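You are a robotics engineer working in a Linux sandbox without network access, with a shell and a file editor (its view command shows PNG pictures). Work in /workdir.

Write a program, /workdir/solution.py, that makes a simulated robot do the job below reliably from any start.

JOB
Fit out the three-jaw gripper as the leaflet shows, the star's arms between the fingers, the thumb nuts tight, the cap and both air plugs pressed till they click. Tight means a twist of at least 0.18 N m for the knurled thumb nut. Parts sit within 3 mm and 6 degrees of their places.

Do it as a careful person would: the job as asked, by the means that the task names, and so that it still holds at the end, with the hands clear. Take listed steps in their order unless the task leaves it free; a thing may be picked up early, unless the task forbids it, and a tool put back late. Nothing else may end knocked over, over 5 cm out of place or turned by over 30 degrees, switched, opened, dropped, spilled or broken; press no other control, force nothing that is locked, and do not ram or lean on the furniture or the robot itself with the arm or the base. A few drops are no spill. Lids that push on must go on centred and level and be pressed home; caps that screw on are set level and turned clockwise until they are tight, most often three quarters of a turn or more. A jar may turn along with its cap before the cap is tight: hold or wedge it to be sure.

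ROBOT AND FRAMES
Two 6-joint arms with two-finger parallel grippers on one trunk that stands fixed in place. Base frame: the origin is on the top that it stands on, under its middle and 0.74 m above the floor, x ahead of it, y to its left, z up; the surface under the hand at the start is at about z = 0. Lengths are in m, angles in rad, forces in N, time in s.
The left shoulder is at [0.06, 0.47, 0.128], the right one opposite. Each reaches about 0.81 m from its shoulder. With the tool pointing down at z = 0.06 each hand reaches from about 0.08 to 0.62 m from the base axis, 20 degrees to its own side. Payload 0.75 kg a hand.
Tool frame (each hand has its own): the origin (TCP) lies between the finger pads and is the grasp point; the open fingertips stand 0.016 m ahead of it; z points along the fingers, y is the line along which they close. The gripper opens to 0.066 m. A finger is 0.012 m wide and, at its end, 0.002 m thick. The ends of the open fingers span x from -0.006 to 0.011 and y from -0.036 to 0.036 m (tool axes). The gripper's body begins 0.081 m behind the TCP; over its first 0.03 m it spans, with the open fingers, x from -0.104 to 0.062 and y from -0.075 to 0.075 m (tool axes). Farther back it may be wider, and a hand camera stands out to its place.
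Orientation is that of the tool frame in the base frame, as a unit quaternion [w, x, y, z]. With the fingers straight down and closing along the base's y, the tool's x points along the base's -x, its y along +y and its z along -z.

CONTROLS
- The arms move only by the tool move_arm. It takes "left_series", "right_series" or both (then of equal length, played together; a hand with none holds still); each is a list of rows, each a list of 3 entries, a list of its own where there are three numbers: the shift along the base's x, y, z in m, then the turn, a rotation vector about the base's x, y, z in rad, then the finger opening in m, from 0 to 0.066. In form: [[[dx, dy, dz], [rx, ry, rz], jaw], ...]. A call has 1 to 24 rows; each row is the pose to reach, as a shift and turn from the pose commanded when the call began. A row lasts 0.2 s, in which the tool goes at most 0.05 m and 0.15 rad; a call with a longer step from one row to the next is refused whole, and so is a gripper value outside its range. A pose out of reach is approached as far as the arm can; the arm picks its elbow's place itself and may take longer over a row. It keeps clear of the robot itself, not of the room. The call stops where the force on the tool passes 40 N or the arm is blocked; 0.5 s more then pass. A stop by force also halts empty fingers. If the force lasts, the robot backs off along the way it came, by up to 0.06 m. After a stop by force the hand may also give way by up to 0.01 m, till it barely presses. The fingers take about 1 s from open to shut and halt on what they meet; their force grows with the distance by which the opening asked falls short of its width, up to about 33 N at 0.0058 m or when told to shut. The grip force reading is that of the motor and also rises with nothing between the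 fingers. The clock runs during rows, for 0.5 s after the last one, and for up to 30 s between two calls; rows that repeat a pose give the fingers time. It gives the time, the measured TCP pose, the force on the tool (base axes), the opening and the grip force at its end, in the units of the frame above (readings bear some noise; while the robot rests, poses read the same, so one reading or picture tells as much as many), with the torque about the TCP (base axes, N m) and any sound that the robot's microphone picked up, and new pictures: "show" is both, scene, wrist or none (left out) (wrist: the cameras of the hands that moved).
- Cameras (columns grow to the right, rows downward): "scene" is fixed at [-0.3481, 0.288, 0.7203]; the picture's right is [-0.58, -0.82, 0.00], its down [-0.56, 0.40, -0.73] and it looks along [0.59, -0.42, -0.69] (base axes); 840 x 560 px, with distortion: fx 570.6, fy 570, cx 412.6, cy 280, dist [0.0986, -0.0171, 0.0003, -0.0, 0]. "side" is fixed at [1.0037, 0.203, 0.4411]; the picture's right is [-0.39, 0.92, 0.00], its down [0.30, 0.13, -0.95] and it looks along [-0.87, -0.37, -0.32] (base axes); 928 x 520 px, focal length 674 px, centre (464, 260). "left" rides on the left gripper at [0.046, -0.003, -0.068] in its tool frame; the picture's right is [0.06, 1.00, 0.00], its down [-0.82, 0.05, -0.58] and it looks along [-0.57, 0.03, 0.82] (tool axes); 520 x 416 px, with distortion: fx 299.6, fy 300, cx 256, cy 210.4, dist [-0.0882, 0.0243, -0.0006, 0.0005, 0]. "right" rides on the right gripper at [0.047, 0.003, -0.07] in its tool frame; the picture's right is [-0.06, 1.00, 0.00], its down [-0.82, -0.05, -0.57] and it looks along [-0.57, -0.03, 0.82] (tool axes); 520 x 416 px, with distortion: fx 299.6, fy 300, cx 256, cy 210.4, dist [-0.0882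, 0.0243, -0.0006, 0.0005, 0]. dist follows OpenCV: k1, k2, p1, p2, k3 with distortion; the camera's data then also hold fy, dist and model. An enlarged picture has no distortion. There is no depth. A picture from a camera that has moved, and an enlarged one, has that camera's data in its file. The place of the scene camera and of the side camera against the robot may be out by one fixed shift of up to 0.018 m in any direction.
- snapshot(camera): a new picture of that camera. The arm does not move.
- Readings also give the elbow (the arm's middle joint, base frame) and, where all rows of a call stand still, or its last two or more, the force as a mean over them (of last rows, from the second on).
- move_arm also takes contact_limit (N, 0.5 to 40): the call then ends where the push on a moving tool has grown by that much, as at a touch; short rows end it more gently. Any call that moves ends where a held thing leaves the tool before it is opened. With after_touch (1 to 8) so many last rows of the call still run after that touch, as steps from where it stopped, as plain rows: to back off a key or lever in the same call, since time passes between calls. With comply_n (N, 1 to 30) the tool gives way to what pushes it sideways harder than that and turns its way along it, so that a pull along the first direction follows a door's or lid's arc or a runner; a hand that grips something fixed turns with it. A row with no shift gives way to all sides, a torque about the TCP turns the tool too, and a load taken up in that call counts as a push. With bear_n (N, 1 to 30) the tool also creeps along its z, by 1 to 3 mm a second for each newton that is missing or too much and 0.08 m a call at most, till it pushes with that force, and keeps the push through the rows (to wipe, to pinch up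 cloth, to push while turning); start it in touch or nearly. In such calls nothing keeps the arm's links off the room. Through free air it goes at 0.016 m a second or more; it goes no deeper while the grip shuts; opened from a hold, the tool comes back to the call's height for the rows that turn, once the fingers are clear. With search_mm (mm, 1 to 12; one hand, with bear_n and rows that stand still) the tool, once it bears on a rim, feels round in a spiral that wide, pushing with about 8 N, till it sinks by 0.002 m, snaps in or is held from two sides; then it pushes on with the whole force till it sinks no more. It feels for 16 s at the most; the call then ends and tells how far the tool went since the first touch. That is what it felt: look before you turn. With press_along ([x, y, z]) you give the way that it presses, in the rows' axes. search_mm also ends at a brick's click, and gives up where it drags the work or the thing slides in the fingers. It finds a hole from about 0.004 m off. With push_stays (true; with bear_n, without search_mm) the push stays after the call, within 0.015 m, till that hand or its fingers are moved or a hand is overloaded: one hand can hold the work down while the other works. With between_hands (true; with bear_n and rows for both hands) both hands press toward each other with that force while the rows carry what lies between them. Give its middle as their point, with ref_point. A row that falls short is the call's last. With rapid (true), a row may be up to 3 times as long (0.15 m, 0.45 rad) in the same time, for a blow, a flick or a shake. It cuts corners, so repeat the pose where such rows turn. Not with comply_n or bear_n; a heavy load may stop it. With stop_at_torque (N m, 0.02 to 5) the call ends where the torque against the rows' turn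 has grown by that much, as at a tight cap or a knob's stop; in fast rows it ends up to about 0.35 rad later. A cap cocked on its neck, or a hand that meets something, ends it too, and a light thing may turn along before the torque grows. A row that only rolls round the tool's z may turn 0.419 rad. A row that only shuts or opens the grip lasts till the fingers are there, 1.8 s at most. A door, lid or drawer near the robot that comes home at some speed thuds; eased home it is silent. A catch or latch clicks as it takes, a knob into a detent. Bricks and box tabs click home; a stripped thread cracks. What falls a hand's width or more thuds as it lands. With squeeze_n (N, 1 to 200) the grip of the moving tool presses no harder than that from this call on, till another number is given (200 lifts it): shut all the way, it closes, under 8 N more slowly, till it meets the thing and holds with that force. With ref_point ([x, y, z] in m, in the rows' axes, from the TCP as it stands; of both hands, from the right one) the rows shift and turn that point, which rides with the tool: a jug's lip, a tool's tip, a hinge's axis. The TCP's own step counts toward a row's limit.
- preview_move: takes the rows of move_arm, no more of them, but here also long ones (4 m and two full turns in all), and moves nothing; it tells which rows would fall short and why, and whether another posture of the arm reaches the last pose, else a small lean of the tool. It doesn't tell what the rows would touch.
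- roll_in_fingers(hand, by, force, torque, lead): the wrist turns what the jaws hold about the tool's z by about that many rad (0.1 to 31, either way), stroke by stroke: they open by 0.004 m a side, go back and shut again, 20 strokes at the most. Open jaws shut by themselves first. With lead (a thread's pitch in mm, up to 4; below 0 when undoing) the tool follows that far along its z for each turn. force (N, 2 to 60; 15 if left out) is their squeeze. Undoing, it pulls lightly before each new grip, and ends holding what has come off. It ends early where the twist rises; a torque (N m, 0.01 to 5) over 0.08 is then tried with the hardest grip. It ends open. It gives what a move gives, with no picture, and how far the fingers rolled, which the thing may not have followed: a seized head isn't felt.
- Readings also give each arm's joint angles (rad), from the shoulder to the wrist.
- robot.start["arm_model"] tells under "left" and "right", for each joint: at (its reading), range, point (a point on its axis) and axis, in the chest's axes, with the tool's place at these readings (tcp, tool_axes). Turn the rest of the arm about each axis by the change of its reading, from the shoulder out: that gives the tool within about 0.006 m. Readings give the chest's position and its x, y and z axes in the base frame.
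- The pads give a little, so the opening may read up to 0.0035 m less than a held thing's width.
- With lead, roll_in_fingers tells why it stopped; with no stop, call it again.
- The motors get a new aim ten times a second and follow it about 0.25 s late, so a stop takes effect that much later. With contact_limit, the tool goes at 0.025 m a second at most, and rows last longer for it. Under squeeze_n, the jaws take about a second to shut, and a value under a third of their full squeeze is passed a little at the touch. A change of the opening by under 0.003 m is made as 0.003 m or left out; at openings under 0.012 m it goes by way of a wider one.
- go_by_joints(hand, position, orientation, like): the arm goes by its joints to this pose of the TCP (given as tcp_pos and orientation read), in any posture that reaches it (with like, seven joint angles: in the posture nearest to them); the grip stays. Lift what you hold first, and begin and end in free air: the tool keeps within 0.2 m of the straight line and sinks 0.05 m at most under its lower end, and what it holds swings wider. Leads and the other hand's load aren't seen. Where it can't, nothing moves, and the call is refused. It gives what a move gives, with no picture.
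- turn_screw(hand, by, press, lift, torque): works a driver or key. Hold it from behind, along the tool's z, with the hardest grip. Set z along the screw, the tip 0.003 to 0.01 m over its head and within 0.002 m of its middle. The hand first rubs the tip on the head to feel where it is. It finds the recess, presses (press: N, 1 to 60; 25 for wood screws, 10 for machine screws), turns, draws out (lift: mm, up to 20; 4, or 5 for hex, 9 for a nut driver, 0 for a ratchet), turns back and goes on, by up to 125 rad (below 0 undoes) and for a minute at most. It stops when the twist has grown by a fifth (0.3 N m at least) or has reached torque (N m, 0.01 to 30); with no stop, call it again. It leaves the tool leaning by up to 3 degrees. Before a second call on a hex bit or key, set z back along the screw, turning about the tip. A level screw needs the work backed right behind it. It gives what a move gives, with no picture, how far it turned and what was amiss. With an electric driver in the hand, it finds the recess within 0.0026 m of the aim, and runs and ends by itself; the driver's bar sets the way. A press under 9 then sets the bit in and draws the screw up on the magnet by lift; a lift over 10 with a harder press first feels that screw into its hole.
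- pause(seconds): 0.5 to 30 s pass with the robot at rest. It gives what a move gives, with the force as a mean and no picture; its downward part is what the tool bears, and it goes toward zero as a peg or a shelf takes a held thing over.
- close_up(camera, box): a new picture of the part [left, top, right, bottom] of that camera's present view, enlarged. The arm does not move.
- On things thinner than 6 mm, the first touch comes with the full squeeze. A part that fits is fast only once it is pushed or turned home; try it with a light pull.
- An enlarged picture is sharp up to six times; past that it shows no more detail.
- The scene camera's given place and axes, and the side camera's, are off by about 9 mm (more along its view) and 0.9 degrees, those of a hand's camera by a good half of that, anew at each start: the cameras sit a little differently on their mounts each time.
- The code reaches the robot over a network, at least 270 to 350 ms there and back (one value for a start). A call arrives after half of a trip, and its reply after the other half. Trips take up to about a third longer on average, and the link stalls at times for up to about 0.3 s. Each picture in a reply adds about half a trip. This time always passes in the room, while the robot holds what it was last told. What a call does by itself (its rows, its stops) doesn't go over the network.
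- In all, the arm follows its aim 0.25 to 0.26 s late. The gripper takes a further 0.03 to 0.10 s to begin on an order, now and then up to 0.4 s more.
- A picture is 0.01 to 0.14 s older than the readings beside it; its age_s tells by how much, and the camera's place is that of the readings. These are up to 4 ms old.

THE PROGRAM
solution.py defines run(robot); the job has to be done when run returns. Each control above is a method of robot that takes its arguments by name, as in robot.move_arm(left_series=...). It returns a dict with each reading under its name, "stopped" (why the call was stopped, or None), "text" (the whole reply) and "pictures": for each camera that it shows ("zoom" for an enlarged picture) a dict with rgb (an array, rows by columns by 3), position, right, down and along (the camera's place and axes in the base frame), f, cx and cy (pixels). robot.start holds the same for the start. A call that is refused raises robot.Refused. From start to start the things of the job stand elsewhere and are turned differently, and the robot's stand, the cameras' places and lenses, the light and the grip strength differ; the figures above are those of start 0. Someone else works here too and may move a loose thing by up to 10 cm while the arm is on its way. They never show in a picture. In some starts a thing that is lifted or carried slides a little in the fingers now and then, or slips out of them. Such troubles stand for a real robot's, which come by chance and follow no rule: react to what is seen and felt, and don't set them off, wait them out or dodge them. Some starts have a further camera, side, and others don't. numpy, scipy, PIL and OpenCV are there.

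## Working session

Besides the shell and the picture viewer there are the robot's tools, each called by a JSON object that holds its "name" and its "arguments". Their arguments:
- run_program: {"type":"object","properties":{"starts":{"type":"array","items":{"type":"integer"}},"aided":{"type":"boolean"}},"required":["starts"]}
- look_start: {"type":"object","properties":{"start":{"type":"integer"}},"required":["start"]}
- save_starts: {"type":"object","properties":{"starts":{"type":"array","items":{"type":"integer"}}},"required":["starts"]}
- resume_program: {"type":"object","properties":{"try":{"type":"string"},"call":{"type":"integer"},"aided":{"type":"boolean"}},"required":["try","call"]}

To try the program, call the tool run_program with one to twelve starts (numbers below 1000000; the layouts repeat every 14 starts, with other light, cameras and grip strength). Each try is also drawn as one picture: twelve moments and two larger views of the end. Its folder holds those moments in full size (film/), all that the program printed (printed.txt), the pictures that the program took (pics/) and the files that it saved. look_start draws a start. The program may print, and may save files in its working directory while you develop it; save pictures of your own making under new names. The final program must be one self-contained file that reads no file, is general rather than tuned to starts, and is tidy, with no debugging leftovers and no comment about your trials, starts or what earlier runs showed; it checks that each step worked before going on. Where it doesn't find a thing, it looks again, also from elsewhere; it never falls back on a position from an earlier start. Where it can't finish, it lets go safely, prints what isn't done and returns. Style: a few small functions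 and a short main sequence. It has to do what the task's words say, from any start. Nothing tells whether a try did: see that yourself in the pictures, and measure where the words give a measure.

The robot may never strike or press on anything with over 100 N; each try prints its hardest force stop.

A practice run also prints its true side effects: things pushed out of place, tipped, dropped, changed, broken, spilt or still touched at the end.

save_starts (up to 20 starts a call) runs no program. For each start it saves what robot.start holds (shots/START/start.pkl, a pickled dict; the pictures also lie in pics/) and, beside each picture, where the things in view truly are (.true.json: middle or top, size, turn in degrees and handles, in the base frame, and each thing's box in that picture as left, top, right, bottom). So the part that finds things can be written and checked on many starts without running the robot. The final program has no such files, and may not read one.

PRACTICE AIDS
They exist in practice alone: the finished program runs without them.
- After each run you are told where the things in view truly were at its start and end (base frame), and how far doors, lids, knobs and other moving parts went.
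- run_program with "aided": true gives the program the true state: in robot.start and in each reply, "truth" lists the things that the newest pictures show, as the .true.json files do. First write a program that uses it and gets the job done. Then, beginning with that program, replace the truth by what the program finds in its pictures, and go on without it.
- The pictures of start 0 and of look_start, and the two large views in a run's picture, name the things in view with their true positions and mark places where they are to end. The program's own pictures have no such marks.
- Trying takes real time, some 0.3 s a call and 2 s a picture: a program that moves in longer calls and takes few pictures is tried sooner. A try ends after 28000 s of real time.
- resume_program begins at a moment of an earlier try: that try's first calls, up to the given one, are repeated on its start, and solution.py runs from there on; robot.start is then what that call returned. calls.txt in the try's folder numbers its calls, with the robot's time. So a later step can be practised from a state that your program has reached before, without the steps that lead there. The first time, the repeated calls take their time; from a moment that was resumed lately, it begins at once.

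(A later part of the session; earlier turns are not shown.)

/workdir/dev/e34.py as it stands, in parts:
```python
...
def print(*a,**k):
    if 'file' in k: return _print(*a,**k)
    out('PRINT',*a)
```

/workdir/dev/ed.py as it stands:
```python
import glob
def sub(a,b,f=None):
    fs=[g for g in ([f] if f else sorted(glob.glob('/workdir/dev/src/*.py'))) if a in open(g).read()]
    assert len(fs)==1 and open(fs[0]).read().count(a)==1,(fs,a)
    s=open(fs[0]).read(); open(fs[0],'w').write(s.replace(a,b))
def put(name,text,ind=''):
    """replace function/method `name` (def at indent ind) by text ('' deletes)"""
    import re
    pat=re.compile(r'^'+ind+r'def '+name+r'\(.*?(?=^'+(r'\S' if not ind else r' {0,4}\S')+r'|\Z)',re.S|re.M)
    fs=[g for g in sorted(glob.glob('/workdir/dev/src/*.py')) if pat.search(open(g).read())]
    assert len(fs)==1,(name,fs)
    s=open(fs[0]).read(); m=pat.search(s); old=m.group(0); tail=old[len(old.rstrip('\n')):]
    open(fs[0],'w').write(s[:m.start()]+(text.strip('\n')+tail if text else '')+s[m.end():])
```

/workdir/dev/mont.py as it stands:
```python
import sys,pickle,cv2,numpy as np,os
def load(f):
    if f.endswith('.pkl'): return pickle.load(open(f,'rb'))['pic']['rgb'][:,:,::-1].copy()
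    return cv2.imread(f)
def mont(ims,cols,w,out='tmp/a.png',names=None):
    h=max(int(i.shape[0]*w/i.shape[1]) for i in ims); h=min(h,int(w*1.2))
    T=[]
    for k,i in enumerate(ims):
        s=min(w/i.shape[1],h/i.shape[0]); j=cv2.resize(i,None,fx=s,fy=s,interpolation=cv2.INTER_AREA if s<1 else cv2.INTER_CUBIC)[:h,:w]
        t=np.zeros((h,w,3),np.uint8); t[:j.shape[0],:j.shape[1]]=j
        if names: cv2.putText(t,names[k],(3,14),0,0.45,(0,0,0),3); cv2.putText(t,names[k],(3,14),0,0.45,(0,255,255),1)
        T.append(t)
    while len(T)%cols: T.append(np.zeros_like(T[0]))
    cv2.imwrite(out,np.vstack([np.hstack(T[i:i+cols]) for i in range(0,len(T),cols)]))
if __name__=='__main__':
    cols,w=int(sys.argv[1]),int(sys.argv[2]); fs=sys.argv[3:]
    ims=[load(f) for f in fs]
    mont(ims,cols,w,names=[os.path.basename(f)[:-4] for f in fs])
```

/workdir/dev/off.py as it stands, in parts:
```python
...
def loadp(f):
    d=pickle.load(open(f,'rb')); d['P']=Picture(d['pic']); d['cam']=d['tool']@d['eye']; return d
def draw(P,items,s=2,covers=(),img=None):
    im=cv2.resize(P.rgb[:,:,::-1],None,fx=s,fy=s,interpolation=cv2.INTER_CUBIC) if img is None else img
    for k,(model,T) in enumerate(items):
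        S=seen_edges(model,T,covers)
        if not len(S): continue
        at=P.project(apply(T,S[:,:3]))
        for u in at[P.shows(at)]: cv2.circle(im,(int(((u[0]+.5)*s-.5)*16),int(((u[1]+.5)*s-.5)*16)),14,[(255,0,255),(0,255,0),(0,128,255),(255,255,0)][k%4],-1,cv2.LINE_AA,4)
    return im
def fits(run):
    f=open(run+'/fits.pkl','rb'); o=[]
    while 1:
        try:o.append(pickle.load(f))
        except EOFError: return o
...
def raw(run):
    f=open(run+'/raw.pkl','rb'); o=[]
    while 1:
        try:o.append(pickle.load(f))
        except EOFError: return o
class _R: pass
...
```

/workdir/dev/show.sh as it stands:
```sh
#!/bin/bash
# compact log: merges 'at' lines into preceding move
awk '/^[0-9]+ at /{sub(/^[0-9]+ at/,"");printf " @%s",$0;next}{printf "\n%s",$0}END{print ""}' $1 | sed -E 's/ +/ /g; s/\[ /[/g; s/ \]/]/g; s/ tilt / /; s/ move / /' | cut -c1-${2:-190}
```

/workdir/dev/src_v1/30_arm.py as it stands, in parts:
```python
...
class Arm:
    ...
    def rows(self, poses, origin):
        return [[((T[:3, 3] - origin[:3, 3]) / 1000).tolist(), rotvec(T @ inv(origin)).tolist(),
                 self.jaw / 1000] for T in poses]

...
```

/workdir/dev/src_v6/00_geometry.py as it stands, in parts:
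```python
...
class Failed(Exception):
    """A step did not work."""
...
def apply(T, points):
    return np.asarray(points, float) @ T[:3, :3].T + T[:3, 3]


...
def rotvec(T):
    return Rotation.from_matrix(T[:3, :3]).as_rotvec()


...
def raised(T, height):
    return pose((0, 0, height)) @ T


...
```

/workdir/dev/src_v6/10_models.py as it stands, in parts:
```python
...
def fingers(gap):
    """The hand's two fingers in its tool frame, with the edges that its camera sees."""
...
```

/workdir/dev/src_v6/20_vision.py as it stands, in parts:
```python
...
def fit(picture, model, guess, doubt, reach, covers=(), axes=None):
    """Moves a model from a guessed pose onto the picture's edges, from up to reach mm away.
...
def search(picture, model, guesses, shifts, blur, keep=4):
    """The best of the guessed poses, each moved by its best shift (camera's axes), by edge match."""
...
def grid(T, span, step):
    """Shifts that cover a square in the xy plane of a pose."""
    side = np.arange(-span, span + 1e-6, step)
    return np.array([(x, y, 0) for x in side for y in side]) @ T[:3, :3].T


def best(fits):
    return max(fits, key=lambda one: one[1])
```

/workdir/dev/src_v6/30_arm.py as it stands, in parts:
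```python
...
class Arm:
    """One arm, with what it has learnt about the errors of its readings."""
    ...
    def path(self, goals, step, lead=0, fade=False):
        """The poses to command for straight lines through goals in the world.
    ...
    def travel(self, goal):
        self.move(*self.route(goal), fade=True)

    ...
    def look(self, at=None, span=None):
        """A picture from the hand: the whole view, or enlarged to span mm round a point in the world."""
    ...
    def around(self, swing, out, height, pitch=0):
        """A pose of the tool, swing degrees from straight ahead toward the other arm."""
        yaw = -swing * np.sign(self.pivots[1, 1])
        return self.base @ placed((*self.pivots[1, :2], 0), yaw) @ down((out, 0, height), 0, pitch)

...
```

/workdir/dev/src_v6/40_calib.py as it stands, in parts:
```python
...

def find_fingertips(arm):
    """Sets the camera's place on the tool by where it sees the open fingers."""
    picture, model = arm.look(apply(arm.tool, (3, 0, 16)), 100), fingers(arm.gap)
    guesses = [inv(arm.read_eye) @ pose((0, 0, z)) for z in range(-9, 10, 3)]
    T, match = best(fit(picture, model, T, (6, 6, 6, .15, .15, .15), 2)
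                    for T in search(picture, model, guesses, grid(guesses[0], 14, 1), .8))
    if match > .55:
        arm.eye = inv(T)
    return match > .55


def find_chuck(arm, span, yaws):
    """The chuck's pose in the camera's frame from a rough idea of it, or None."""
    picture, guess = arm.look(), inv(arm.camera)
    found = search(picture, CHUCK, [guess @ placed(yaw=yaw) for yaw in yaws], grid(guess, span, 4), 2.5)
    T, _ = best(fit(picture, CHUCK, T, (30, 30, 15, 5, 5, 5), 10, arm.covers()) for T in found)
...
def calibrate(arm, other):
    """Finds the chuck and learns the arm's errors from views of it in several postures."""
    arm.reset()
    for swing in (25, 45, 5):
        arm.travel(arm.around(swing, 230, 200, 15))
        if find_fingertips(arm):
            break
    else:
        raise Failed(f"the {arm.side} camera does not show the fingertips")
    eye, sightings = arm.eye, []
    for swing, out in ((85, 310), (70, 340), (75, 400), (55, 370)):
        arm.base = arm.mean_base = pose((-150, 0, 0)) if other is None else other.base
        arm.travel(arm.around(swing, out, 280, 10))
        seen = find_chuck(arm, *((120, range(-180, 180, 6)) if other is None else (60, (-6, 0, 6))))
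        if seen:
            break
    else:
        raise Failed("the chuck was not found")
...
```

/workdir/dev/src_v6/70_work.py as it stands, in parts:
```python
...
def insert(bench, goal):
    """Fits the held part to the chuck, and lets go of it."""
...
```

```bash
cd /workdir; dev/show.sh runs/022_start53/out.txt 220 | sed -n '/^252 STEP/,/STEP nut/p' | head -30; echo; dev/show.sh runs/022_start45/out.txt 200 | sed -n '/^253 STEP/,/STEP nut/p' | head -40; cat dev/v.py
```

```text
252 STEP finger [35. -60. 90.] wall 810 cpu 70
254 PLAN finger cpu 0 ('right', 'tilt 0/0', 'from', '[65.2 -289.2 0.] lean 0 yaw -179', 'to', '[34.5 -59.8 90.] lean 0 yaw -60')
255 . r 24 t493 [58.7 -203.6 188.3] [-0.5 -0.5] F [3.8 8.4 3.6] tz-0.08 w61 gap 39.6 
256 . r 16 t497 [80.8 -288.1 76.9] [-0. 0.1] F [1.2 -0.8 5.1] tz0.05 w46 gap 39.6 
257 RECOG finger [89. -289. 15.] [63.9 -292.2 0.] lean 0 yaw -179 [0.75, 0.75, 0.75, 0.74, 0.74, 0.74, 0.45, 0.2, 0.25, 0.27, 0.22, 0.24, 0.75, 0.74] (array([-1.3, -3. , 0.]), array([-0. , -0. , 0.4]))
258 . r 3 t501 [79. -290.8 41.8] [-0. 0.3] F [-0.2 1.3 4.4] tz0.01 w46 gap 39.6 
259 . r 3 t503 [80. -291.7 23.8] [-0. -0.3] F [0.8 1. 4.6] tz-0.03 w46 gap 39.6 
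260 . r 1 t504 [79.8 -292.2 19.6] [-0. -0.3] F [0. 0.5 4.4] tz0.02 w46 gap 39.6 
261 . r 1 t505 [79.3 -292.7 18.7] [-0. -0.3] F [1.2 1.1 3.9] tz0.02 w46 gap 0.0 
261 PRINT Trying again: the fingers did not close well on the finger.
262 . r 1 t508 [79.1 -292.9 18.7] [-0.1 -0.4] F [-2.3 -1.8 0.4] tz-0.02 w46 gap 18.0 
263 . r 8 t510 [78.4 -294.5 62.9] [-0.1 -0.3] F [0.8 0.9 -6.3] tz0.04 w46 gap 18.0 
264 . r 24 t516 [46.4 -146.2 216.5] [-0. -0.2] F [-2.1 -7.2 -3.9] tz0.00 w25 gap 65.8 
265 . r 17 t520 [19.6 -12.1 210.5] [-0.1 -0.6] F [-1.7 -12.5 -5.] tz0.01 w-3 gap 65.8 
266 . r 0 t521 [19.6 -11.8 208.4] [-0.1 -1.] F [0.2 1.7 4.2] tz0.02 w-3 gap 65.8 
267 trim [0.69] [0.4 -1.4 -0.6] [0. 0.2 0.]
268 SIGHT finger 0.25 0 [-0.6 -1.1 -1.6] [-1.5 -4.4 -0.]
269 . r 24 t528 [-5.1 -109.3 293.8] [-0.5 -2.6] F [4. 9.8 6.3] tz0.05 w-2 gap 65.8 
270 . r 10 t531 [-34.3 -228.2 300.5] [-0.2 -1.] F [3.2 7. 4.] tz-0.01 w-0 gap 65.8 
272 RECOG finger [48. -218. 18.] [37.7 -222.8 0.] lean 0 yaw -149 [0.84, 0.33, 0.84, 0.84, 0.37, 0.84, 0.62, 0.23, 0.21, 0.61, 0.45, 0.34] 
272 SCAN ['plug', 'plug', 'nut', 'nut', 'nut', 'finger']
274 PLAN finger cpu 0 ('right', 'tilt 0/0', 'from', '[37.7 -222.8 0.] lean 0 yaw -149', 'to', '[34.5 -59.8 90.] lean 0 yaw -60')
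275 . r 24 t541 [49.6 -215.1 125.7] [0.1 0.2] F [-0.5 0.3 3.6] tz-0.01 w31 gap 37.6 
276 . r 3 t542 [51.2 -215.1 77.2] [0.1 0.2] F [0.1 1.6 4.1] tz-0.03 w31 gap 37.6 
277 RECOG finger [59. -210. 15.] [36.7 -224.6 0.] lean 0 yaw -149 [0.81, 0.81, 0.81, 0.81, 0.81, 0.81, 0.4, 0.19, 0.4, 0.66, 0.28, 0.25, 0.81, 0.81] (array([-1. , -1.8, 0.]), array([0. , -0. , 0.3]))
278 . r 3 t546 [50.6 -217.2 41.] [0.1 0.1] F [0.6 0.7 4.9] tz0.00 w31 gap 37.6 
279 . r 3 t548 [50.1 -216.5 23.6] [-0.2 -0.3] F [1.3 1.5 5.2] tz0.00 w31 gap 37.6 
280 . r 1 t549 [50.3 -215.6 20.9] [0.1 0.1] F [1.1 0.5 4.3] tz-0.03 w31 gap 37.6 
281 . r 1 t550 [49.2 -216.7 19.2] [0.1 0.1] F [1.9 0.8 4.] tz-0.04 w31 gap 37.6 
282 . r 1 t551 [49. -217.2 18.1] [0. -0.1] F [-0.5 0. 10.5] tz-0.03 w31 gap 21.6 

253 STEP finger [35. -60. 90.] wall 864 cpu 80
255 PLAN finger cpu 0 ('right', 'tilt 0/0', 'from', '[-90.8 -131.5 0.1] lean 0 yaw -176', 'to', '[34.5 -59.8 90.] lean 0 yaw -60')
256 . r 24 t521 [-73.9 -129.6 156.5] [0.1 -0.2] F [0.4 5.2 2.9] tz0.04 w85 gap 39.8 
257 . r 5 t523 [-74. -129.8 75.3] [0.1 -0.1] F [-0.6 1.6 4.6] tz-0.02 w85 gap 39.8 
258 RECOG finger [-67. -130. 15.] [-92.9 -132.9 21.9] lean 165 yaw -176 [0.62, 0.64, 0.26, 0.73, 0.73, 0.33, 0.49, 0.5, 0.25, 0.78, 0.76, 0.54, 0.61, 0.73] (array([-2.1, -1.4, 21.8]), array([-176.6, -
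258 PLAN finger cpu 0 None
258 PLAN finger cpu 0 None
258 PLAN finger cpu 0 None
258 PLAN finger cpu 0 None
258 PLAN finger cpu 0 None
260 PLAN finger cpu 4 ('right', 'tilt 5/15', 'from', '[-92.9 -132.9 21.9] lean 165 yaw -176', 'to', '[144.9 -96.4 15.8] lean 155 yaw -120')
261 . r 17 t535 [-81.8 -134.1 84.2] [4.8 1.7] F [-1. 1.1 4.1] tz0.00 w91 gap 39.8 
262 RECOG finger [-66. -131. 14.] [-92. -132.6 0.] lean 0 yaw -176 [0.77, 0.77, 0.36, 0.77, 0.77, 0.37, 0.31, 0.32, 0.25, 0.24, 0.56, 0.24, 0.42, 0.24] (array([0.9, 0.3, -21.9]), array([176.6, 11.9, 2
264 PLAN finger cpu 0 ('right', 'tilt 0/0', 'from', '[-92. -132.6 0.] lean 0 yaw -176', 'to', '[34.5 -59.8 90.] lean 0 yaw -60')
265 . r 17 t544 [-75.6 -132.2 74.6] [0.1 -0.2] F [-0.6 1.6 3.9] tz0.00 w86 gap 39.8 
266 RECOG finger [-68. -131. 15.] [-91.9 -132.6 0.1] lean 0 yaw -176 [0.74, 0.74, 0.31, 0.71, 0.71, 0.35, 0.48, 0.47, 0.19, 0.23, 0.24, 0.28, 0.74, 0.72] (array([0.1, -0. , 0.1]), array([0., -0., 0.])
267 . r 2 t548 [-75.9 -131.8 44.1] [0. -0.1] F [0.3 0.8 3.7] tz0.00 w85 gap 39.8 
268 . r 4 t549 [-76.7 -131. 22.7] [-0. -0.1] F [1.1 1.7 4.3] tz0.03 w85 gap 39.8 
269 . r 1 t550 [-76.9 -131.4 18.9] [-0. 0.5] F [0.8 2.2 3.9] tz0.03 w85 gap 39.8 
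270 . r 1 t552 [-76.9 -131.6 18.7] [-0. 0.3] F [0. -0.7 4.8] tz-0.02 w85 gap 21.8 
271 . r 7 t554 [-77.7 -134.4 55.3] [-0.1 -0.1] F [-0.8 -0.5 -7.] tz-0.01 w85 gap 21.8 
272 inspect 0.72 [14.8 -1.1 20.] [-0.3 -1. 1.3] [0.1 -0.7 -0.4]
273 . r 24 t561 [-30.2 -95.5 191.2] [1.1 -3.8] F [-1.9 -9.5 -5.9] tz-0.01 w27 gap 21.8 
274 . r 18 t565 [25.2 -47.3 169.4] [0. -1.1] F [-0.2 2. 2.9] tz0.02 w-44 gap 21.8 
275 . r 1 t566 [26.9 -48.4 154.5] [0. -1.] F [-0.3 2.3 1.9] tz-0.02 w-44 gap 21.8 
276 inspect 0.71 [14.9 -1.1 19.8] [0.1 0. -0.2] [0.1 0.4 0.2]
277 trim [0.64] [-1.1 -1.5 -1.4] [0.1 0.1 -0.3]
278 . r 1 t569 [26.3 -48.4 147.3] [-0. -0.6] F [0.7 1.7 3.] tz-0.03 w-44 gap 21.8 @ [0.2 -1.3 37.6] [-0.1 -0.3 -0.2]
279 . r 1 t570 [25.9 -47.2 142.6] [-0.3 -0.7] F [0.7 1.6 3.3] tz0.01 w-44 gap 21.8 @ [-0.4 -0.1 32.9] [-0.2 0. -0.2]
280 . r 1 t571 [25.9 -46.7 139.3] [-0.3 -0.6] F [0.4 1.8 3.7] tz-0.05 w-45 gap 21.8 @ [-0.3 0.5 29.6] [-0. 0. 0.2]
281 . r 1 t572 [26.3 -46.5 137.9] [-0.2 -0.4] F [-0.1 2. 2.2] tz-0.05 w-45 gap 21.8 @ [0.2 0.8 28.1] [0.2 -0.1 0.2]
282 . r 1 t573 [25.9 -47.6 135.3] [-0.6 -0.7] F [0.5 2.6 3.1] tz0.03 w-45 gap 21.8 @ [-0.4 -0.4 25.5] [-0.2 0.2 0.]
283 . r 1 t574 [26.1 -47.2 133.4] [-0.7 -0.6] F [-0.4 1.2 3.1] tz0.00 w-45 gap 21.8 @ [-0.2 -0. 23.6] [-0.1 0.3 -0.1]
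284 . r 1 t575 [26.8 -46.8 130.9] [-0.4 -0.5] F [0.4 0.8 2.8] tz0.03 w-45 gap 21.8 @ [0.5 0.3 21.1] [0. 0.1 -0.]
285 . r 1 t576 [26.7 -47. 127.4] [-0.4 -0.5] F [1.3 0.8 2.9] tz-0.01 w-45 gap 21.8 @ [0.4 0.2 17.6] [0. 0.1 -0.]
286 . r 1 t577 [26.7 -47.1 124.7] [-0.4 -0.7] F [1. 2.3 3.] tz0.00 w-45 gap 21.8 @ [0.4 0. 14.9] [-0.1 0.1 -0.]
287 . r 1 t578 [26.3 -47.6 120.9] [-0.4 -0.5] F [0.7 1.4 2.9] tz0.02 w-45 gap 21.8 @ [0. -0.5 11.1] [0. 0.1 -0.1]
288 . r 1 t579 [26.3 -46.7 116.6] [-0.1 -0.2] F [0.3 2.5 3.4] tz0.00 w-45 gap 21.8 @ [0.2 0.6 6.9] [0.3 -0.2 0.1]
289 . r 1 t580 [26.1 -47. 114.1] [-0. -0.5] F [1.2 1.5 2.8] tz0.01 w-44 gap 21.8 @ [-0.1 0.2 4.3] [0. -0.3 0.]
290 . r 1 t582 [26.2 -47.3 111.] [-0.3 -0.5] F [1.7 2.4 3.3] tz-0.03 w-45 gap 21.8 @ [0. -0.1 1.2] [0. -0.1 -0.]
"""v.py RUN:n,n ... : best fit of these pictures -> tmp/a.png"""
from off import *
ims=[]
for a in sys.argv[1:]:
    R,ns=a.split(':'); R='/workdir/runs/'+R.replace('_','_start'); F=fits(R)
    for n in map(int,ns.split(',')):
        d=loadp(f'{R}/p{n:04d}.pkl'); fs=[f for f in F if f[0]==n and f[1] in list(PARTS)+['chuck']]
        it=[]
        if fs:
            b=max(fs,key=lambda f:f[4]); it=[(PARTS[b[1]].model if b[1] in PARTS else CHUCK,b[3])]
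        im=draw(d['P'],it,1,cov(d)); cv2.putText(im,a.split(':')[0]+' %d'%n+(' %s %.2f'%(b[1],b[4]) if fs else ''),(5,20),0,.6,(0,0,255),2); ims.append(im)
while len(ims)%3: ims.append(ims[0]*0)
cv2.imwrite('/workdir/tmp/a.png',np.vstack([np.hstack(ims[i:i+3]) for i in range(0,len(ims),3)]))
```

```bash
cd /workdir; for s in 42 43 44 45 46 47 49 50 51 52 53; do echo "== $s"; dev/show.sh runs/022_start$s/out.txt 130 | sed -n '/STEP cap/,/STEP finger/p' | grep -A7 "RECOG cap" | head -8 | sed -E 's/\[0\.[0-9]+, .*//' | grep -v "^--" | awk 'NR==1||/gap 3[0-9]/&&NR>2||/inspect/'; done; cd dev; python3 v.py 022_48:166,211,218
```

```text
== 42
178 RECOG cap [125. 223. 12.] [121.6 225.8 10.2] lean 0 yaw -95 
180 . l 3 t388 [122.3 226.2 37.3] [-0.7 -9.7] F [2.2 -2.5 4.] tz-0.08 w94 gap 34.9 
181 . l 2 t389 [121.9 224.5 31.6] [-0.6 -9.8] F [3.4 -2.6 3.3] tz-0.05 w94 gap 34.9 
182 . l 1 t390 [121.4 223.6 28.7] [-0.9 -10.] F [-1.9 1. 2.3] tz-0.03 w94 gap 34.9 
185 inspect 0.68 [6. -0.7 17.5] [-0.1 -0.7 0.2] [0. 0.1 0.]
== 43
192 RECOG cap [170. 211. 18.] [171.6 211.6 9.] lean 0 yaw -0 
197 . r 24 t441 [217.4 71.8 224.1] [-2. 3.7] F [-8.5 -9.1 -6.2] tz-0.03 w22 gap 33.9 
198 . r 18 t446 [171.4 202. 79.9] [-0.1 9.4] F [0.9 1.6 4.] tz0.03 w12 gap 33.9 
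== 44
147 RECOG cap [87. 217. 18.] [82.8 216.4 11.8] lean 0 yaw -50 
149 . l 4 t334 [84.6 213.5 34.7] [-0.1 0.] F [1.5 -1.6 4.6] tz0.00 w-7 gap 33.8 
150 . l 1 t335 [84.7 213.3 31.2] [-0.2 -0.] F [0.2 -1.7 4.3] tz0.07 w-7 gap 33.8 
153 inspect 0.59 [2.8 1.3 19.] [-0.7 1.3 0.7] [-0.3 0. 0.]
== 45
149 RECOG cap [166. 165. 17.] [167.2 157.7 14.1] lean 0 yaw -45 
151 . l 4 t345 [169.3 154.1 37.4] [-0. 0.1] F [2.1 -1.4 3.3] tz-0.03 w-6 gap 32.6 
152 . l 1 t346 [168.6 154.9 33.9] [-0. 0.1] F [1.9 -1.6 4.3] tz-0.01 w-6 gap 32.6 
155 inspect 0.52 [3.1 1. 19.1] [0.4 -0.2 0.3] [-0.3 -0.2 0.]
== 46
151 RECOG cap [172. 193. 16.] [170.3 189.3 12.9] lean 0 yaw -50 
153 . l 4 t341 [172.5 185.7 36.7] [0.1 0.1] F [2.3 -0.7 4.6] tz-0.03 w4 gap 32.7 
154 . l 1 t342 [171.9 186.3 33.2] [-0. 0.1] F [0.6 -1.3 4.5] tz0.01 w4 gap 32.7 
157 inspect 0.57 [3.4 -0.9 20.2] [0.2 -1.5 0.9] [0.1 0.1 -0.]
== 47
176 RECOG cap [171. 142. 16.] [167.5 140. 11.4] lean 0 yaw -50 
178 . l 4 t418 [170.5 137.1 35.2] [0.2 0.1] F [2.9 -1.6 4.] tz-0.03 w4 gap 33.0 
179 . l 1 t419 [169.3 136.5 31.8] [0.1 -0.2] F [1.5 -2.3 4.6] tz-0.03 w5 gap 33.0 
182 inspect 0.63 [3.4 1.2 20.1] [-0.1 -0.1 0.8] [-0.4 0.4 -0.]
== 49
145 RECOG cap [187. 218. 16.] [182.3 216.2 11.7] lean 0 yaw -45 
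147 . l 4 t335 [185.1 213.7 35.4] [-0.1 -0.1] F [2.1 -0.4 4.3] tz0.00 w0 gap 35.6 
148 . l 1 t336 [184.7 214. 32.1] [-0. -0.] F [1.6 -0.9 3.] tz-0.02 w0 gap 35.6 
151 inspect 0.64 [3.1 0.3 20.3] [-0. 0.3 0.7] [0.1 0.4 -0.]
== 50
154 RECOG cap [164. 174. 17.] [160.7 174.6 13.3] lean 0 yaw -45 
156 . l 3 t334 [162.6 172.5 36.7] [0.1 0.1] F [1.5 -2. 3.9] tz-0.07 w-5 gap 34.0 
157 . l 1 t335 [162.8 172. 34.2] [0.1 0.1] F [1.9 -1.1 4.] tz0.00 w-5 gap 34.0 
158 . l 1 t336 [162.4 172.2 32.4] [0.1 0.1] F [1.5 -1.1 3.1] tz-0.04 w-5 gap 34.0 
161 inspect 0.65 [3.2 -0.6 19.2] [-0.4 -1. 0.9] [-0.2 0.2 0.]
== 51
197 RECOG cap [153. 183. 18.] [149.3 183.5 11.5] lean 0 yaw -45 
199 . l 4 t450 [151.6 180.3 34.7] [0.1 -0.1] F [0.6 -0.8 3.7] tz0.02 w-4 gap 32.9 
200 . l 1 t451 [152.2 182.2 31.4] [0.1 -0.1] F [1.2 -0.7 4.1] tz0.00 w-4 gap 32.9 
201 . l 1 t452 [152.2 182.6 29.4] [0. 0.] F [-0.9 1.6 3.4] tz-0.01 w-5 gap 32.9 
202 . l 1 t453 [151.6 183.3 27.7] [-0.2 0.4] F [-3.4 4.3 0.7] tz0.05 w-4 gap 32.9 
203 . l 1 t454 [151.4 182.4 27.5] [-0.3 0.2] F [-2.6 4.5 3.4] tz-0.02 w-4 gap 33.0 
204 . l 1 t455 [151.6 182.2 27.5] [-0.3 0.2] F [-3.6 4.3 0.6] tz0.07 w-4 gap 32.9 
== 52
160 RECOG cap [71. 188. 17.] [70.1 187.8 13.4] lean 0 yaw -65 
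162 . l 3 t354 [72. 184.1 37.6] [0. -0.2] F [0. -2.3 3.3] tz-0.02 w4 gap 33.0 
163 . l 1 t355 [71.8 184.2 34.1] [-0.1 0.1] F [0.9 -2.5 3.5] tz0.02 w4 gap 33.0 
166 inspect 0.77 [5. 0.2 21.1] [0.3 0.4 1.] [-0.2 -0. 0.]
== 53
148 RECOG cap [78. 207. 17.] [76.8 205.8 12.5] lean 0 yaw -60 
150 . l 4 t326 [79.3 202.9 36.8] [0.3 -0.] F [0.6 -0.7 3.9] tz0.02 w2 gap 33.0 
151 . l 1 t327 [77.8 203.1 32.9] [-0. -0.2] F [-0.5 -1.1 4.2] tz0.01 w3 gap 33.0 
154 inspect 0.66 [2.5 0.4 19.7] [-0.1 -0.3 0.4] [-0.1 0.1 -0.]
```

View /workdir/tmp/a.png

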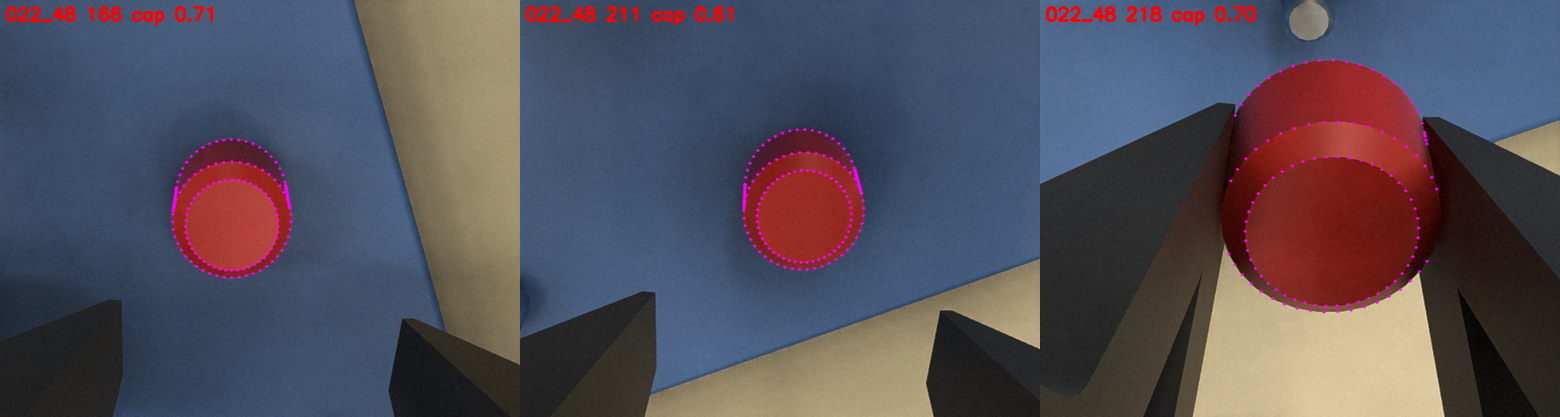

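```bash
cd /workdir/dev; cat off.py; cat > t50.py <<'EOF'
from off import *
import glob,pickle
for R in sorted(glob.glob('/workdir/runs/022_start*'))+sorted(glob.glob('/workdir/runs/025_start*')):
    st=pickle.load(open(R+'/ck_0.pkl','rb')); F=fits(R)
    ns=sorted({f[0] for f in F if f[1]=='other'})
    s=R[-11:]
    for a,n in zip(st['arms'],ns):
        fs=[f for f in F if f[0]==n and f[1]=='other']; b=max(fs,key=lambda f:f[4])
        s+=f" | {n} m{b[4]:.2f} tipfit {inv(b[3])[:3,3].round(1)} final {a['eye'][:3,3].round(1)} read {a['read_eye'][:3,3].round(1)} bz {a['base'][2,3]:.1f}"
    print(s)
EOF
python3 t50.py
```

```text
"""offline helpers: from off import *"""
import glob,pickle,sys,os,time
sys.path.insert(0,'/workdir/dev')
for _f in sorted(glob.glob('/workdir/dev/src/*.py')): exec(compile(open(_f).read(),_f,'exec'),globals())
np.set_printoptions(precision=2,suppress=True,linewidth=200)
from mont import mont
def loadp(f):
    d=pickle.load(open(f,'rb')); d['P']=Picture(d['pic']); d['cam']=d['tool']@d['eye']; return d
def draw(P,items,s=2,covers=(),img=None):
    im=cv2.resize(P.rgb[:,:,::-1],None,fx=s,fy=s,interpolation=cv2.INTER_CUBIC) if img is None else img
    for k,(model,T) in enumerate(items):
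        S=seen_edges(model,T,covers)
        if not len(S): continue
        at=P.project(apply(T,S[:,:3]))
        for u in at[P.shows(at)]: cv2.circle(im,(int(((u[0]+.5)*s-.5)*16),int(((u[1]+.5)*s-.5)*16)),14,[(255,0,255),(0,255,0),(0,128,255),(255,255,0)][k%4],-1,cv2.LINE_AA,4)
    return im
def fits(run):
    f=open(run+'/fits.pkl','rb'); o=[]
    while 1:
        try:o.append(pickle.load(f))
        except EOFError: return o
def cov(d): return [(fingers(d['gap']-1),inv(d['eye']))]
import json
TN={'green spring':'spring','pusher star':'star','gripper finger':'finger','red cap':'cap','knurled thumb nut':'nut','blue air plug':'plug'}
PARTS={p.name:p for p in (SPRING,STAR,CAP,FINGER,NUT,PLUG)}
def truth(s):
    d={}
    for f in glob.glob(f'/workdir/shots/{s%14}/pics/*.true.json'):
        for t in json.load(open(f))['things']: d[(t['name'],tuple(t['centre']))]=t
    return [(TN.get(t['name'],t['name']),np.array(t['centre'])*1000,t) for t in d.values()]
def raw(run):
    f=open(run+'/raw.pkl','rb'); o=[]
    while 1:
        try:o.append(pickle.load(f))
        except EOFError: return o
class _R: pass
def replay(run):
    """yield n, arm (with aim), args for each move"""
    ck=pickle.load(open(run+'/ck_0.pkl','rb')); r=_R(); r.start=ck['start']; arms={s:Arm(r,s) for s in('left','right')}
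    for n,side,c,k,rep in raw(run):
        if c!='move_arm': continue
        a=arms[side]; a.reply=rep; row=k[side+'_series'][-1]
        if rep['stopped']: a.aim=a.read
        else:
            T=pose(turn=row[1])@a.aim; T[:3,3]=a.aim[:3,3]+np.multiply(row[0],1000); a.aim=T
        yield n,a,k
022_start42 | 6 m0.91 tipfit [ 49.3  -2.6 -75.2] final [ 50.2  -3.6 -75. ] read [ 48.   -3.9 -69.7] bz 0.2 | 23 m0.83 tipfit [ 51.3   8.7 -63.8] final [ 50.8  10.3 -63.7] read [ 47.4   4.  -69.6] bz -0.8
022_start43 | 6 m0.89 tipfit [ 49.   -1.4 -70.2] final [ 49.8  -1.4 -70.1] read [ 48.   -2.  -69.4] bz 0.0 | 23 m0.84 tipfit [ 51.9   4.5 -72.5] final [ 51.4   4.4 -71.9] read [ 46.2   2.4 -69.9] bz -1.3
022_start44 | 6 m0.91 tipfit [ 44.    1.9 -63.3] final [ 44.7   2.7 -63.1] read [ 48.   -1.6 -69.6] bz -1.5 | 24 m0.91 tipfit [ 44.6   3.6 -64.4] final [ 43.7   3.5 -64. ] read [ 46.1   2.3 -70.2] bz -1.1
022_start45 | 5 m0.86 tipfit [ 44.8  -1.5 -68.3] final [ 44.3  -0.9 -68.2] read [ 46.3  -1.7 -69.5] bz 0.4 | 23 m0.91 tipfit [ 38.3   6.9 -61.8] final [ 38.7   6.  -61.3] read [ 47.2   1.5 -69.8] bz -2.0
022_start46 | 4 m0.89 tipfit [ 51.3  -0.1 -67.1] final [ 51.4  -0.1 -66.9] read [ 46.8  -4.  -69.7] bz 0.2 | 20 m0.90 tipfit [ 52.8  -3.9 -81.9] final [ 53.9  -3.  -81.5] read [ 47.1   3.3 -68.3] bz -0.7
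022_start47 | 4 m0.88 tipfit [ 52.1  -4.  -77. ] final [ 51.3  -3.9 -76.6] read [ 46.5  -1.7 -69.5] bz -0.7 | 20 m0.87 tipfit [ 43.8  -1.3 -66.4] final [ 43.8  -2.1 -66.5] read [ 47.4   1.8 -69.6] bz -0.2
022_start48 | 6 m0.63 tipfit [ 50.8  -3.4 -72.1] final [ 52.1  -6.6 -74.3] read [ 41.5  -3.2 -62.6] bz 9.6 | 23 m0.84 tipfit [ 47.5  -4.1 -73.8] final [ 48.4  -3.9 -73.7] read [ 48.3   2.8 -69.7] bz -0.6
022_start49 | 5 m0.82 tipfit [ 46.2  -3.  -67.8] final [ 46.9  -2.9 -67.9] read [ 48.   -2.4 -69.7] bz 0.9 | 22 m0.91 tipfit [ 45.7   1.4 -67.4] final [ 44.7   1.4 -67.2] read [ 46.3   2.9 -70. ] bz -0.7
022_start50 | 6 m0.85 tipfit [ 55.6   4.6 -72.8] final [ 55.8   3.5 -73.4] read [ 48.   -3.7 -69.7] bz 1.0 | 23 m0.79 tipfit [ 44.9  -0.8 -74.8] final [ 44.1  -0.  -74.9] read [ 47.1   3.9 -69.8] bz -0.2
022_start51 | 6 m0.88 tipfit [ 51.3   2.4 -72.2] final [ 50.8   2.1 -71.9] read [ 46.3  -3.5 -69. ] bz -0.8 | 23 m0.87 tipfit [ 44.8   6.8 -71.6] final [ 46.4   6.9 -71.2] read [ 48.8   2.4 -69.4] bz -1.0
022_start52 | 6 m0.92 tipfit [ 53.2  -4.5 -73.9] final [ 52.8  -4.6 -73.9] read [ 46.6  -2.9 -69.8] bz 0.6 | 25 m0.91 tipfit [ 52.1   2.9 -69.3] final [ 52.6   1.8 -69.4] read [ 47.9   2.8 -70. ] bz 0.2
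022_start53 | 5 m0.89 tipfit [ 47.2  -5.4 -70.1] final [ 47.8  -5.2 -70. ] read [ 48.2  -2.3 -69.4] bz -0.0 | 23 m0.90 tipfit [ 50.1   2.6 -74. ] final [ 49.3   3.6 -73.7] read [ 46.5   3.2 -69.9] bz -0.1
025_start43 | 6 m0.90 tipfit [ 49.   -1.4 -70.2] final [ 49.7  -1.3 -70.3] read [ 48.   -2.  -69.4] bz 0.3 | 23 m0.85 tipfit [ 51.9   4.5 -72.5] final [ 51.5   4.6 -71.9] read [ 46.2   2.4 -69.9] bz -1.1
025_start45 | 5 m0.86 tipfit [ 44.8  -1.5 -68.3] final [ 44.3  -0.8 -68.3] read [ 46.3  -1.7 -69.5] bz 0.4 | 23 m0.91 tipfit [ 38.3   6.9 -61.8] final [ 38.9   5.9 -61.4] read [ 47.2   1.5 -69.8] bz -1.5
025_start48 | 6 m0.63 tipfit [ 50.8  -3.4 -72.1] final [ 52.2  -6.6 -74. ] read [ 41.5  -3.2 -62.6] bz 9.4 | 23 m0.84 tipfit [ 47.5  -4.1 -73.8] final [ 48.3  -3.9 -73.8] read [ 48.3   2.8 -69.7] bz 0.0
025_start50 | 6 m0.85 tipfit [ 55.6   4.6 -72.8] final [ 56.    3.5 -73.3] read [ 48.   -3.7 -69.7] bz 0.9 | 23 m0.77 tipfit [ 44.9  -0.8 -74.8] final [ 44.3  -0.1 -74.9] read [ 47.1   3.9 -69.8] bz 0.1
025_start51 | 6 m0.88 tipfit [ 51.3   2.4 -72.2] final [ 50.6   1.9 -72. ] read [ 46.3  -3.5 -69. ] bz -0.9 | 23 m0.86 tipfit [ 44.8   6.8 -71.6] final [ 46.3   7.  -71.2] read [ 48.8   2.4 -69.4] bz -1.2
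025_start52 | 6 m0.92 tipfit [ 53.2  -4.5 -73.9] final [ 52.6  -4.7 -74.1] read [ 46.6  -2.9 -69.8] bz 1.1 | 25 m0.91 tipfit [ 52.1   2.9 -69.3] final [ 52.6   1.8 -69.4] read [ 47.9   2.8 -70. ] bz 0.3
```

```bash
cd /workdir/dev; cat > t51.py <<'EOF'
from off import *
R='/workdir/runs/025_start48'
st=pickle.load(open(R+'/ck_0.pkl','rb'))['start']
print({k:v for k,v in st.items() if k.startswith('left')}); print({k:v for k,v in st['pictures']['left'].items() if k!='rgb'}); print(st['arm_model']['left']); print(st['text'][:1500])
r=_R() if False else type('R',(),{})(); r.start=st; a=Arm(r,'left')
print('start',a.read_eye[:3,3],np.degrees(rotvec(a.read_eye)))
last=dict(st)
for n,side,c,k,rep in raw(R):
    if c!='preview_move': last.update(rep)
    f=f'{R}/p{n:04d}.pkl'
    if os.path.exists(f) and side=='left' and n<70:
        d=loadp(f); a.reply=last; E=inv(a.read)@d['P'].read; print(n,c,E[:3,3],np.degrees(rotvec(E)),d['pic'].get('age_s'),'left_tcp_pos' in rep)
EOF
python3 t51.py; python3 - <<'EOF'
import pickle,glob,sys
sys.path.insert(0,'/workdir/dev')
from off import *
for f in sorted(glob.glob('/workdir/shots/*/start.pkl'))+sorted(glob.glob('/workdir/runs/02[01]_start*/ck_0.pkl'))+sorted(glob.glob('/workdir/runs/01[0-9]_start*/ck_0.pkl')):
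    st=pickle.load(open(f,'rb')); st=st.get('start',st)
    r=type('R',(),{})(); r.start=st
    try: E=[Arm(r,s).read_eye[:3,3] for s in('left','right')]
    except Exception as e: continue
    if max(abs(e[2]+69.6) for e in E)>1.5 or max(abs(e[0]-47) for e in E)>2.5: print(f,E)
EOF
```

```text
{'left_tcp_pos': [0.2924, 0.2002, 0.2791], 'left_orientation': [-0.003, 0.0, 1.0, 0.004], 'left_contact_force': [0.9, -0.5, 0.3], 'left_wrist_torque': [-0.05, -0.02, -0.02], 'left_finger_gap': 0.066, 'left_grasp_force': 0.0, 'left_joint angles': [0.86, 0.01, 0.0, 1.389, 0.0, 1.752, 0.859], 'left_elbow': [0.1011, 0.423, 0.427]}
{'position': array([0.25, 0.2 , 0.34]), 'right': array([-0.06,  1.  ,  0.01]), 'down': array([0.82, 0.04, 0.57]), 'along': array([ 0.57,  0.04, -0.82]), 'f': 299.6, 'cx': 256.0, 'cy': 210.4, 'fy': 300.0, 'dist': array([-0.09,  0.02, -0.  ,  0.  ,  0.  ]), 'model': 'radial', 'age_s': 0.02}
{'at': [0.8601, 0.00995, 0.0, 1.38893, -0.00017, 1.75318, 0.85905], 'range': [[-3.05433, 3.05433], [-1.81514, 1.22173], [0.0, 0.0], [0.03491, 3.10669], [-3.05433, 3.05433], [-1.8326, 2.19911], [-3.05433, 3.05433]], 'point': [[0.06, 0.47, -0.048], [0.06, 0.47, 0.0], [0.06, 0.47, 0.0], [0.1008, 0.4226, 0.2994], [0.2293, 0.2733, 0.3336], [0.2936, 0.1986, 0.3507], [0.2929, 0.1994, 0.246]], 'axis': [[0.0, 0.0, -1.0], [0.7579, 0.6524, 0.0], [0.0, 0.0, 0.0], [0.7579, 0.6524, 0.0], [-0.6428, 0.7467, -0.171], [0.7579, 0.6524, 0.0001], [0.0068, -0.008, 0.9999]], 'slides': [False, False, False, False, False, False, False], 'tcp': [0.2923, 0.2002, 0.151], 'tool_axes': [[-1.0, 0.0002, 0.006], [0.0002, 1.0, 0.008], [-0.006, 0.008, -1.0]]}
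time: 0.0
left_tcp_pos: [0.2924, 0.2002, 0.2791]
left_orientation: [-0.003, 0.0, 1.0, 0.004]
left_contact_force: [0.9, -0.5, 0.3]
left_wrist_torque: [-0.05, -0.02, -0.02]
left_finger_gap: 0.066
left_grasp_force: 0.0
left_joint angles: [0.86, 0.01, 0.0, 1.389, 0.0, 1.752, 0.859]
left_elbow: [0.1011, 0.423, 0.427]
right_tcp_pos: [0.274, -0.096, 0.2783]
right_orientation: [-0.003, 0.0, 1.0, -0.005]
right_contact_force: [0.0, -0.1, -0.2]
right_wrist_torque: [-0.01, 0.02, 0.01]
right_finger_gap: 0.066
right_grasp_force: 0.0
right_joint angles: [1.051, 0.295, 0.0, 1.005, 0.0, 1.854, 1.051]
right_elbow: [0.1309, -0.345, 0.3982]
chest position: [-0.0, -0.0001, 0.128]
chest axes: [[1.0, -0.0004, 0.0], [0.0004, 1.0, 0.0], [0.0, 0.0, 1.0]]
start [ 41.48  -3.2  -62.58] [-28.11 -26.47  83.62]
6 close_up [ 41.25  -2.91 -62.5 ] [-28.21 -26.45  83.64] 0.044 False
8 snapshot [ 41.52  -1.28 -62.7 ] [-28.17 -26.45  83.61] 0.021 False
11 snapshot [ 41.99  -1.5  -62.46] [-28.21 -26.49  83.6 ] 0.021 False
13 snapshot [ 41.38  -2.99 -62.02] [-28.21 -26.41  83.55] 0.045 False
16 snapshot [ 42.95  -1.05 -62.61] [-28.13 -26.43  83.56] 0.028 False
19 snapshot [ 41.72  -1.34 -62.36] [-28.01 -26.32  83.63] 0.043 False
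44 snapshot [ 41.65  -1.62 -63.04] [-28.04 -26.38  83.65] 0.029 False
45 close_up [ 41.55  -1.64 -63.14] [-28.06 -26.4   83.65] 0.048 False
46 close_up [ 41.53  -1.55 -63.24] [-28.14 -26.46  83.66] 0.026 False
48 snapshot [ 41.28  -2.14 -62.89] [-28.14 -26.43  83.53] 0.026 False
50 snapshot [ 41.58  -1.62 -62.68] [-28.12 -26.37  83.57] 0.049 False
55 close_up [ 41.8   -1.53 -61.86] [-28.22 -26.4   83.6 ] 0.034 False
62 close_up [ 41.65  -1.84 -63.53] [-28.2  -26.42  83.67] 0.043 False
66 close_up [ 41.53  -2.23 -62.58] [-28.17 -26.43  83.56] 0.03 False
67 close_up [ 41.68  -2.24 -62.67] [-28.17 -26.43  83.56] 0.033 False
/workdir/shots/0/start.pkl [array([ 46.5 ,  -2.49, -67.26]), array([ 46.05,   2.83, -69.76])]
```

```bash
cd /workdir/dev; cat > t52.py <<'EOF'
from off import *
ims=[]
for R,n in (('025_start48',6),('025_start48',23),('025_start43',6)):
    R='/workdir/runs/'+R; d=loadp(f'{R}/p{n:04d}.pkl'); fs=[f for f in fits(R) if f[0]==n]
    for f in fs: print(n,inv(f[2])[:3,3],inv(f[3])[:3,3],round(f[4],2))
    b=max(fs,key=lambda f:f[4]); print(d['gap'],d['P'].focal,d['P'].centre)
    ims.append(draw(d['P'],[(fingers(d['gap']),b[3])],1))
cv2.imwrite('/workdir/tmp/a.png',np.hstack(ims))
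EOF
python3 t52.py
```

```text
6 [ 50.48  -4.2  -71.58] [ 50.83  -3.37 -72.13] 0.63
6 [ 49.48  -3.2  -68.58] [ 50.83  -3.37 -72.12] 0.63
6 [ 47.48  -6.2  -62.58] [ 46.93  -6.27 -61.33] 0.33
6 [ 46.48  -6.2  -59.58] [ 46.92  -6.27 -61.32] 0.33
66.0 [335. 335.] [257.3 254.3]
23 [ 47.32  -4.2  -72.74] [ 47.5   -4.13 -73.78] 0.84
23 [ 48.32  -4.2  -75.74] [ 47.51  -4.13 -73.78] 0.83
23 [ 46.32  -4.2  -69.74] [ 47.51  -4.13 -73.78] 0.83
23 [ 45.32  -1.2  -63.74] [ 44.7   -1.36 -62.74] 0.45
66.0 [375. 375.] [261.7 261.3]
6 [ 49.01  -1.04 -69.43] [ 48.97  -1.38 -70.2 ] 0.9
6 [ 50.01  -1.04 -72.43] [ 48.97  -1.38 -70.21] 0.9
6 [ 48.01  -2.04 -66.43] [ 48.97  -1.38 -70.2 ] 0.9
6 [ 47.01  -3.04 -63.43] [ 45.23  -4.16 -61.29] 0.45
65.9 [373.9 373.9] [265.2 261.3]
```

View /workdir/tmp/a.png

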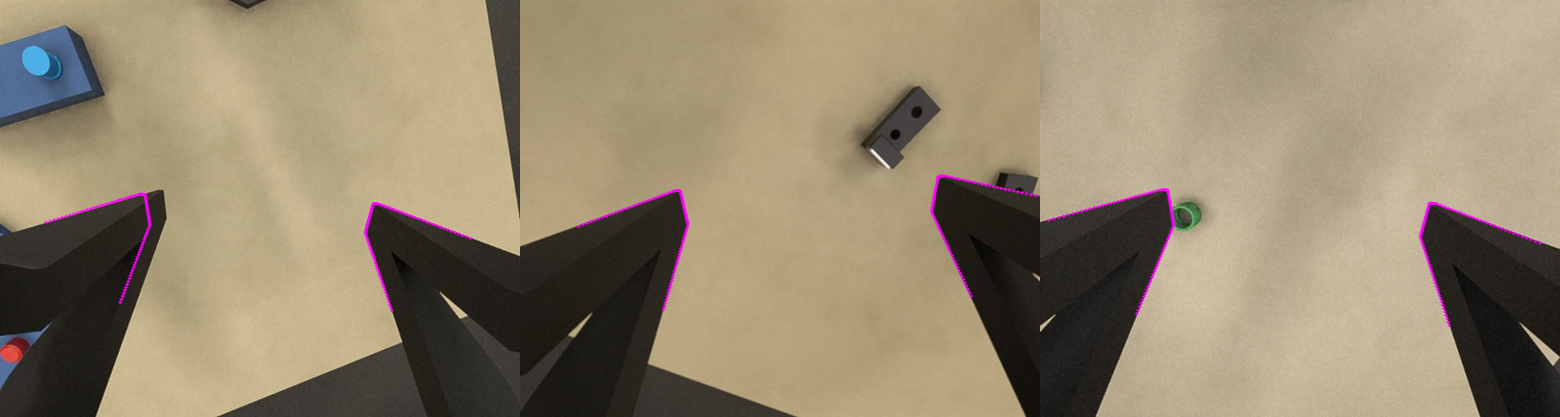

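```bash
cd /workdir/dev; cat > t53.py <<'EOF'
from off import *
seen=set(); rows=[]
for R in sorted(glob.glob('/workdir/runs/0[12]*_start*'),reverse=True):
    s=R.split('start')[-1]
    if s in seen or not os.path.exists(R+'/ck_0.pkl') or not os.path.exists(R+'/fits.pkl'): continue
    try:
        st=pickle.load(open(R+'/ck_0.pkl','rb')); F=fits(R)
        ns=sorted({f[0] for f in F if f[1]=='other'})
        for n in ns:
            d=loadp(f'{R}/p{n:04d}.pkl'); a=st['arms'][d['side']=='right']; P=d['P']; model=fingers(d['gap'])
            old=max([f for f in F if f[0]==n],key=lambda f:f[4])
            g=[raised(inv(a['read_eye']),z) for z in range(-30,31,3)]
            t=time.time()
            T,m=best(fit(P,model,T,(6,6,6,.15,.15,.15),2) for T in search(P,model,g,grid(np.eye(4),16,1),.8))
            e=(T@inv(inv(a['read_eye'])))[:3,3]
            rows.append([*e,m]); 
            if norm(inv(T)[:3,3]-inv(old[3])[:3,3])>.4 or m<.78: print(R[-11:],n,d['side'],'old %.2f new %.2f'%(old[4],m),inv(old[3])[:3,3],inv(T)[:3,3],e,'%.1fs'%(time.time()-t))
        seen.add(s)
    except Exception as e: print(R,e)
r=np.array(rows); print(len(r),r.mean(0),r.std(0),r.min(0),r.max(0))
EOF
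python3 t53.py
```

```text
025_start50 23 right old 0.77 new 0.77 [ 44.87  -0.77 -74.85] [ 44.88  -0.77 -74.85] [ 4.52 -4.9   2.75] 0.5s
025_start48 6 left old 0.63 new 0.89 [ 50.83  -3.37 -72.13] [ 53.62  -6.39 -80.47] [ 2.44 -0.2  21.71] 0.5s
017_start36 21 right old 0.78 new 0.78 [ 53.66   2.79 -70.91] [ 53.66   2.79 -70.91] [-0.91  4.61  4.68] 0.6s
76 [-0.15 -0.47  0.72  0.88] [3.65 3.3  6.49 0.04] [ -8.83  -7.66 -16.43   0.77] [ 7.54  7.61 21.71  0.93]
```

```bash
cd /workdir/dev; cat > p_tmp.py <<'EOF'
from ed import *
put('find_fingertips','''
def find_fingertips(arm):
    """Sets the camera's place on the tool by where it sees the open fingers."""
    guesses, fits = [raised(inv(arm.read_eye), depth) for depth in range(-30, 31, 3)], []
    for swing in (25, 45, 5):
        arm.travel(arm.around(swing, 230, 200, 15))
        picture, model = arm.look(apply(arm.tool, (3, 0, 16)), 100), fingers(arm.gap)
        fits += [fit(picture, model, T, (6, 6, 6, .15, .15, .15), 2)
                 for T in search(picture, model, guesses, grid(np.eye(4), 16, 1), .8)]
        if best(fits)[1] > .75:
            break
    if best(fits)[1] < .5:
        raise Failed(f"the {arm.side} camera does not show the fingertips")
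    arm.eye = inv(best(fits)[0])
''')
sub('''    for swing in (25, 45, 5):
        arm.travel(arm.around(swing, 230, 200, 15))
        if find_fingertips(arm):
            break
    else:
        raise Failed(f"the {arm.side} camera does not show the fingertips")
    eye, sightings''','''    find_fingertips(arm)
    eye, sightings''')
EOF
python3 p_tmp.py; cat t43.py; python3 t43.py 022_45:258,262,266
```

```text
"""t43.py RUN:n,n : redo recognise, show result even if rejected"""
from off import *
import off,t36
l0=off.likeliest; last=[]
def lk(*a):
    r=l0(*a); last[:]=r; return r
off.likeliest=lk
ims=[]
for a in sys.argv[1:]:
    R,ns=a.split(':'); ns=ns.split(','); R='/workdir/runs/'+R.replace('_','_start')
    for l in open(R+'/out.txt'):
        if ' RECOG ' not in l or l.split()[0] not in ns: continue
        n,p,d,old,r,hover,t=t36.redo(R,l); T,m,c=last
        print(R[14:].replace('start',''),n,p.name,'h' if hover else ' ','%s %3.0f %4.0f m%.2f c%.2f'%(' '.join('%4.0f'%x for x in apply(T,p.middle)),lean(T),heading(T[:,2]) if lean(T)>3 else 0,m,c),bool(r),flush=True)
        ims.append(draw(d['P'],[(p.model,inv(d['cam'])@T)],1,cov(d))[48:368,100:420])
while len(ims)%6: ims.append(ims[0]*0)
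cv2.imwrite('/workdir/tmp/a.png',np.vstack([np.hstack(ims[i:i+6]) for i in range(0,len(ims),6)]))
022_45 258 finger h  -66 -131   14 165   10 m0.78 c0.55 True
022_45 262 finger h  -68 -131   15   0    0 m0.77 c0.65 True
022_45 266 finger h  -68 -131   15   0    0 m0.74 c0.36 True
```

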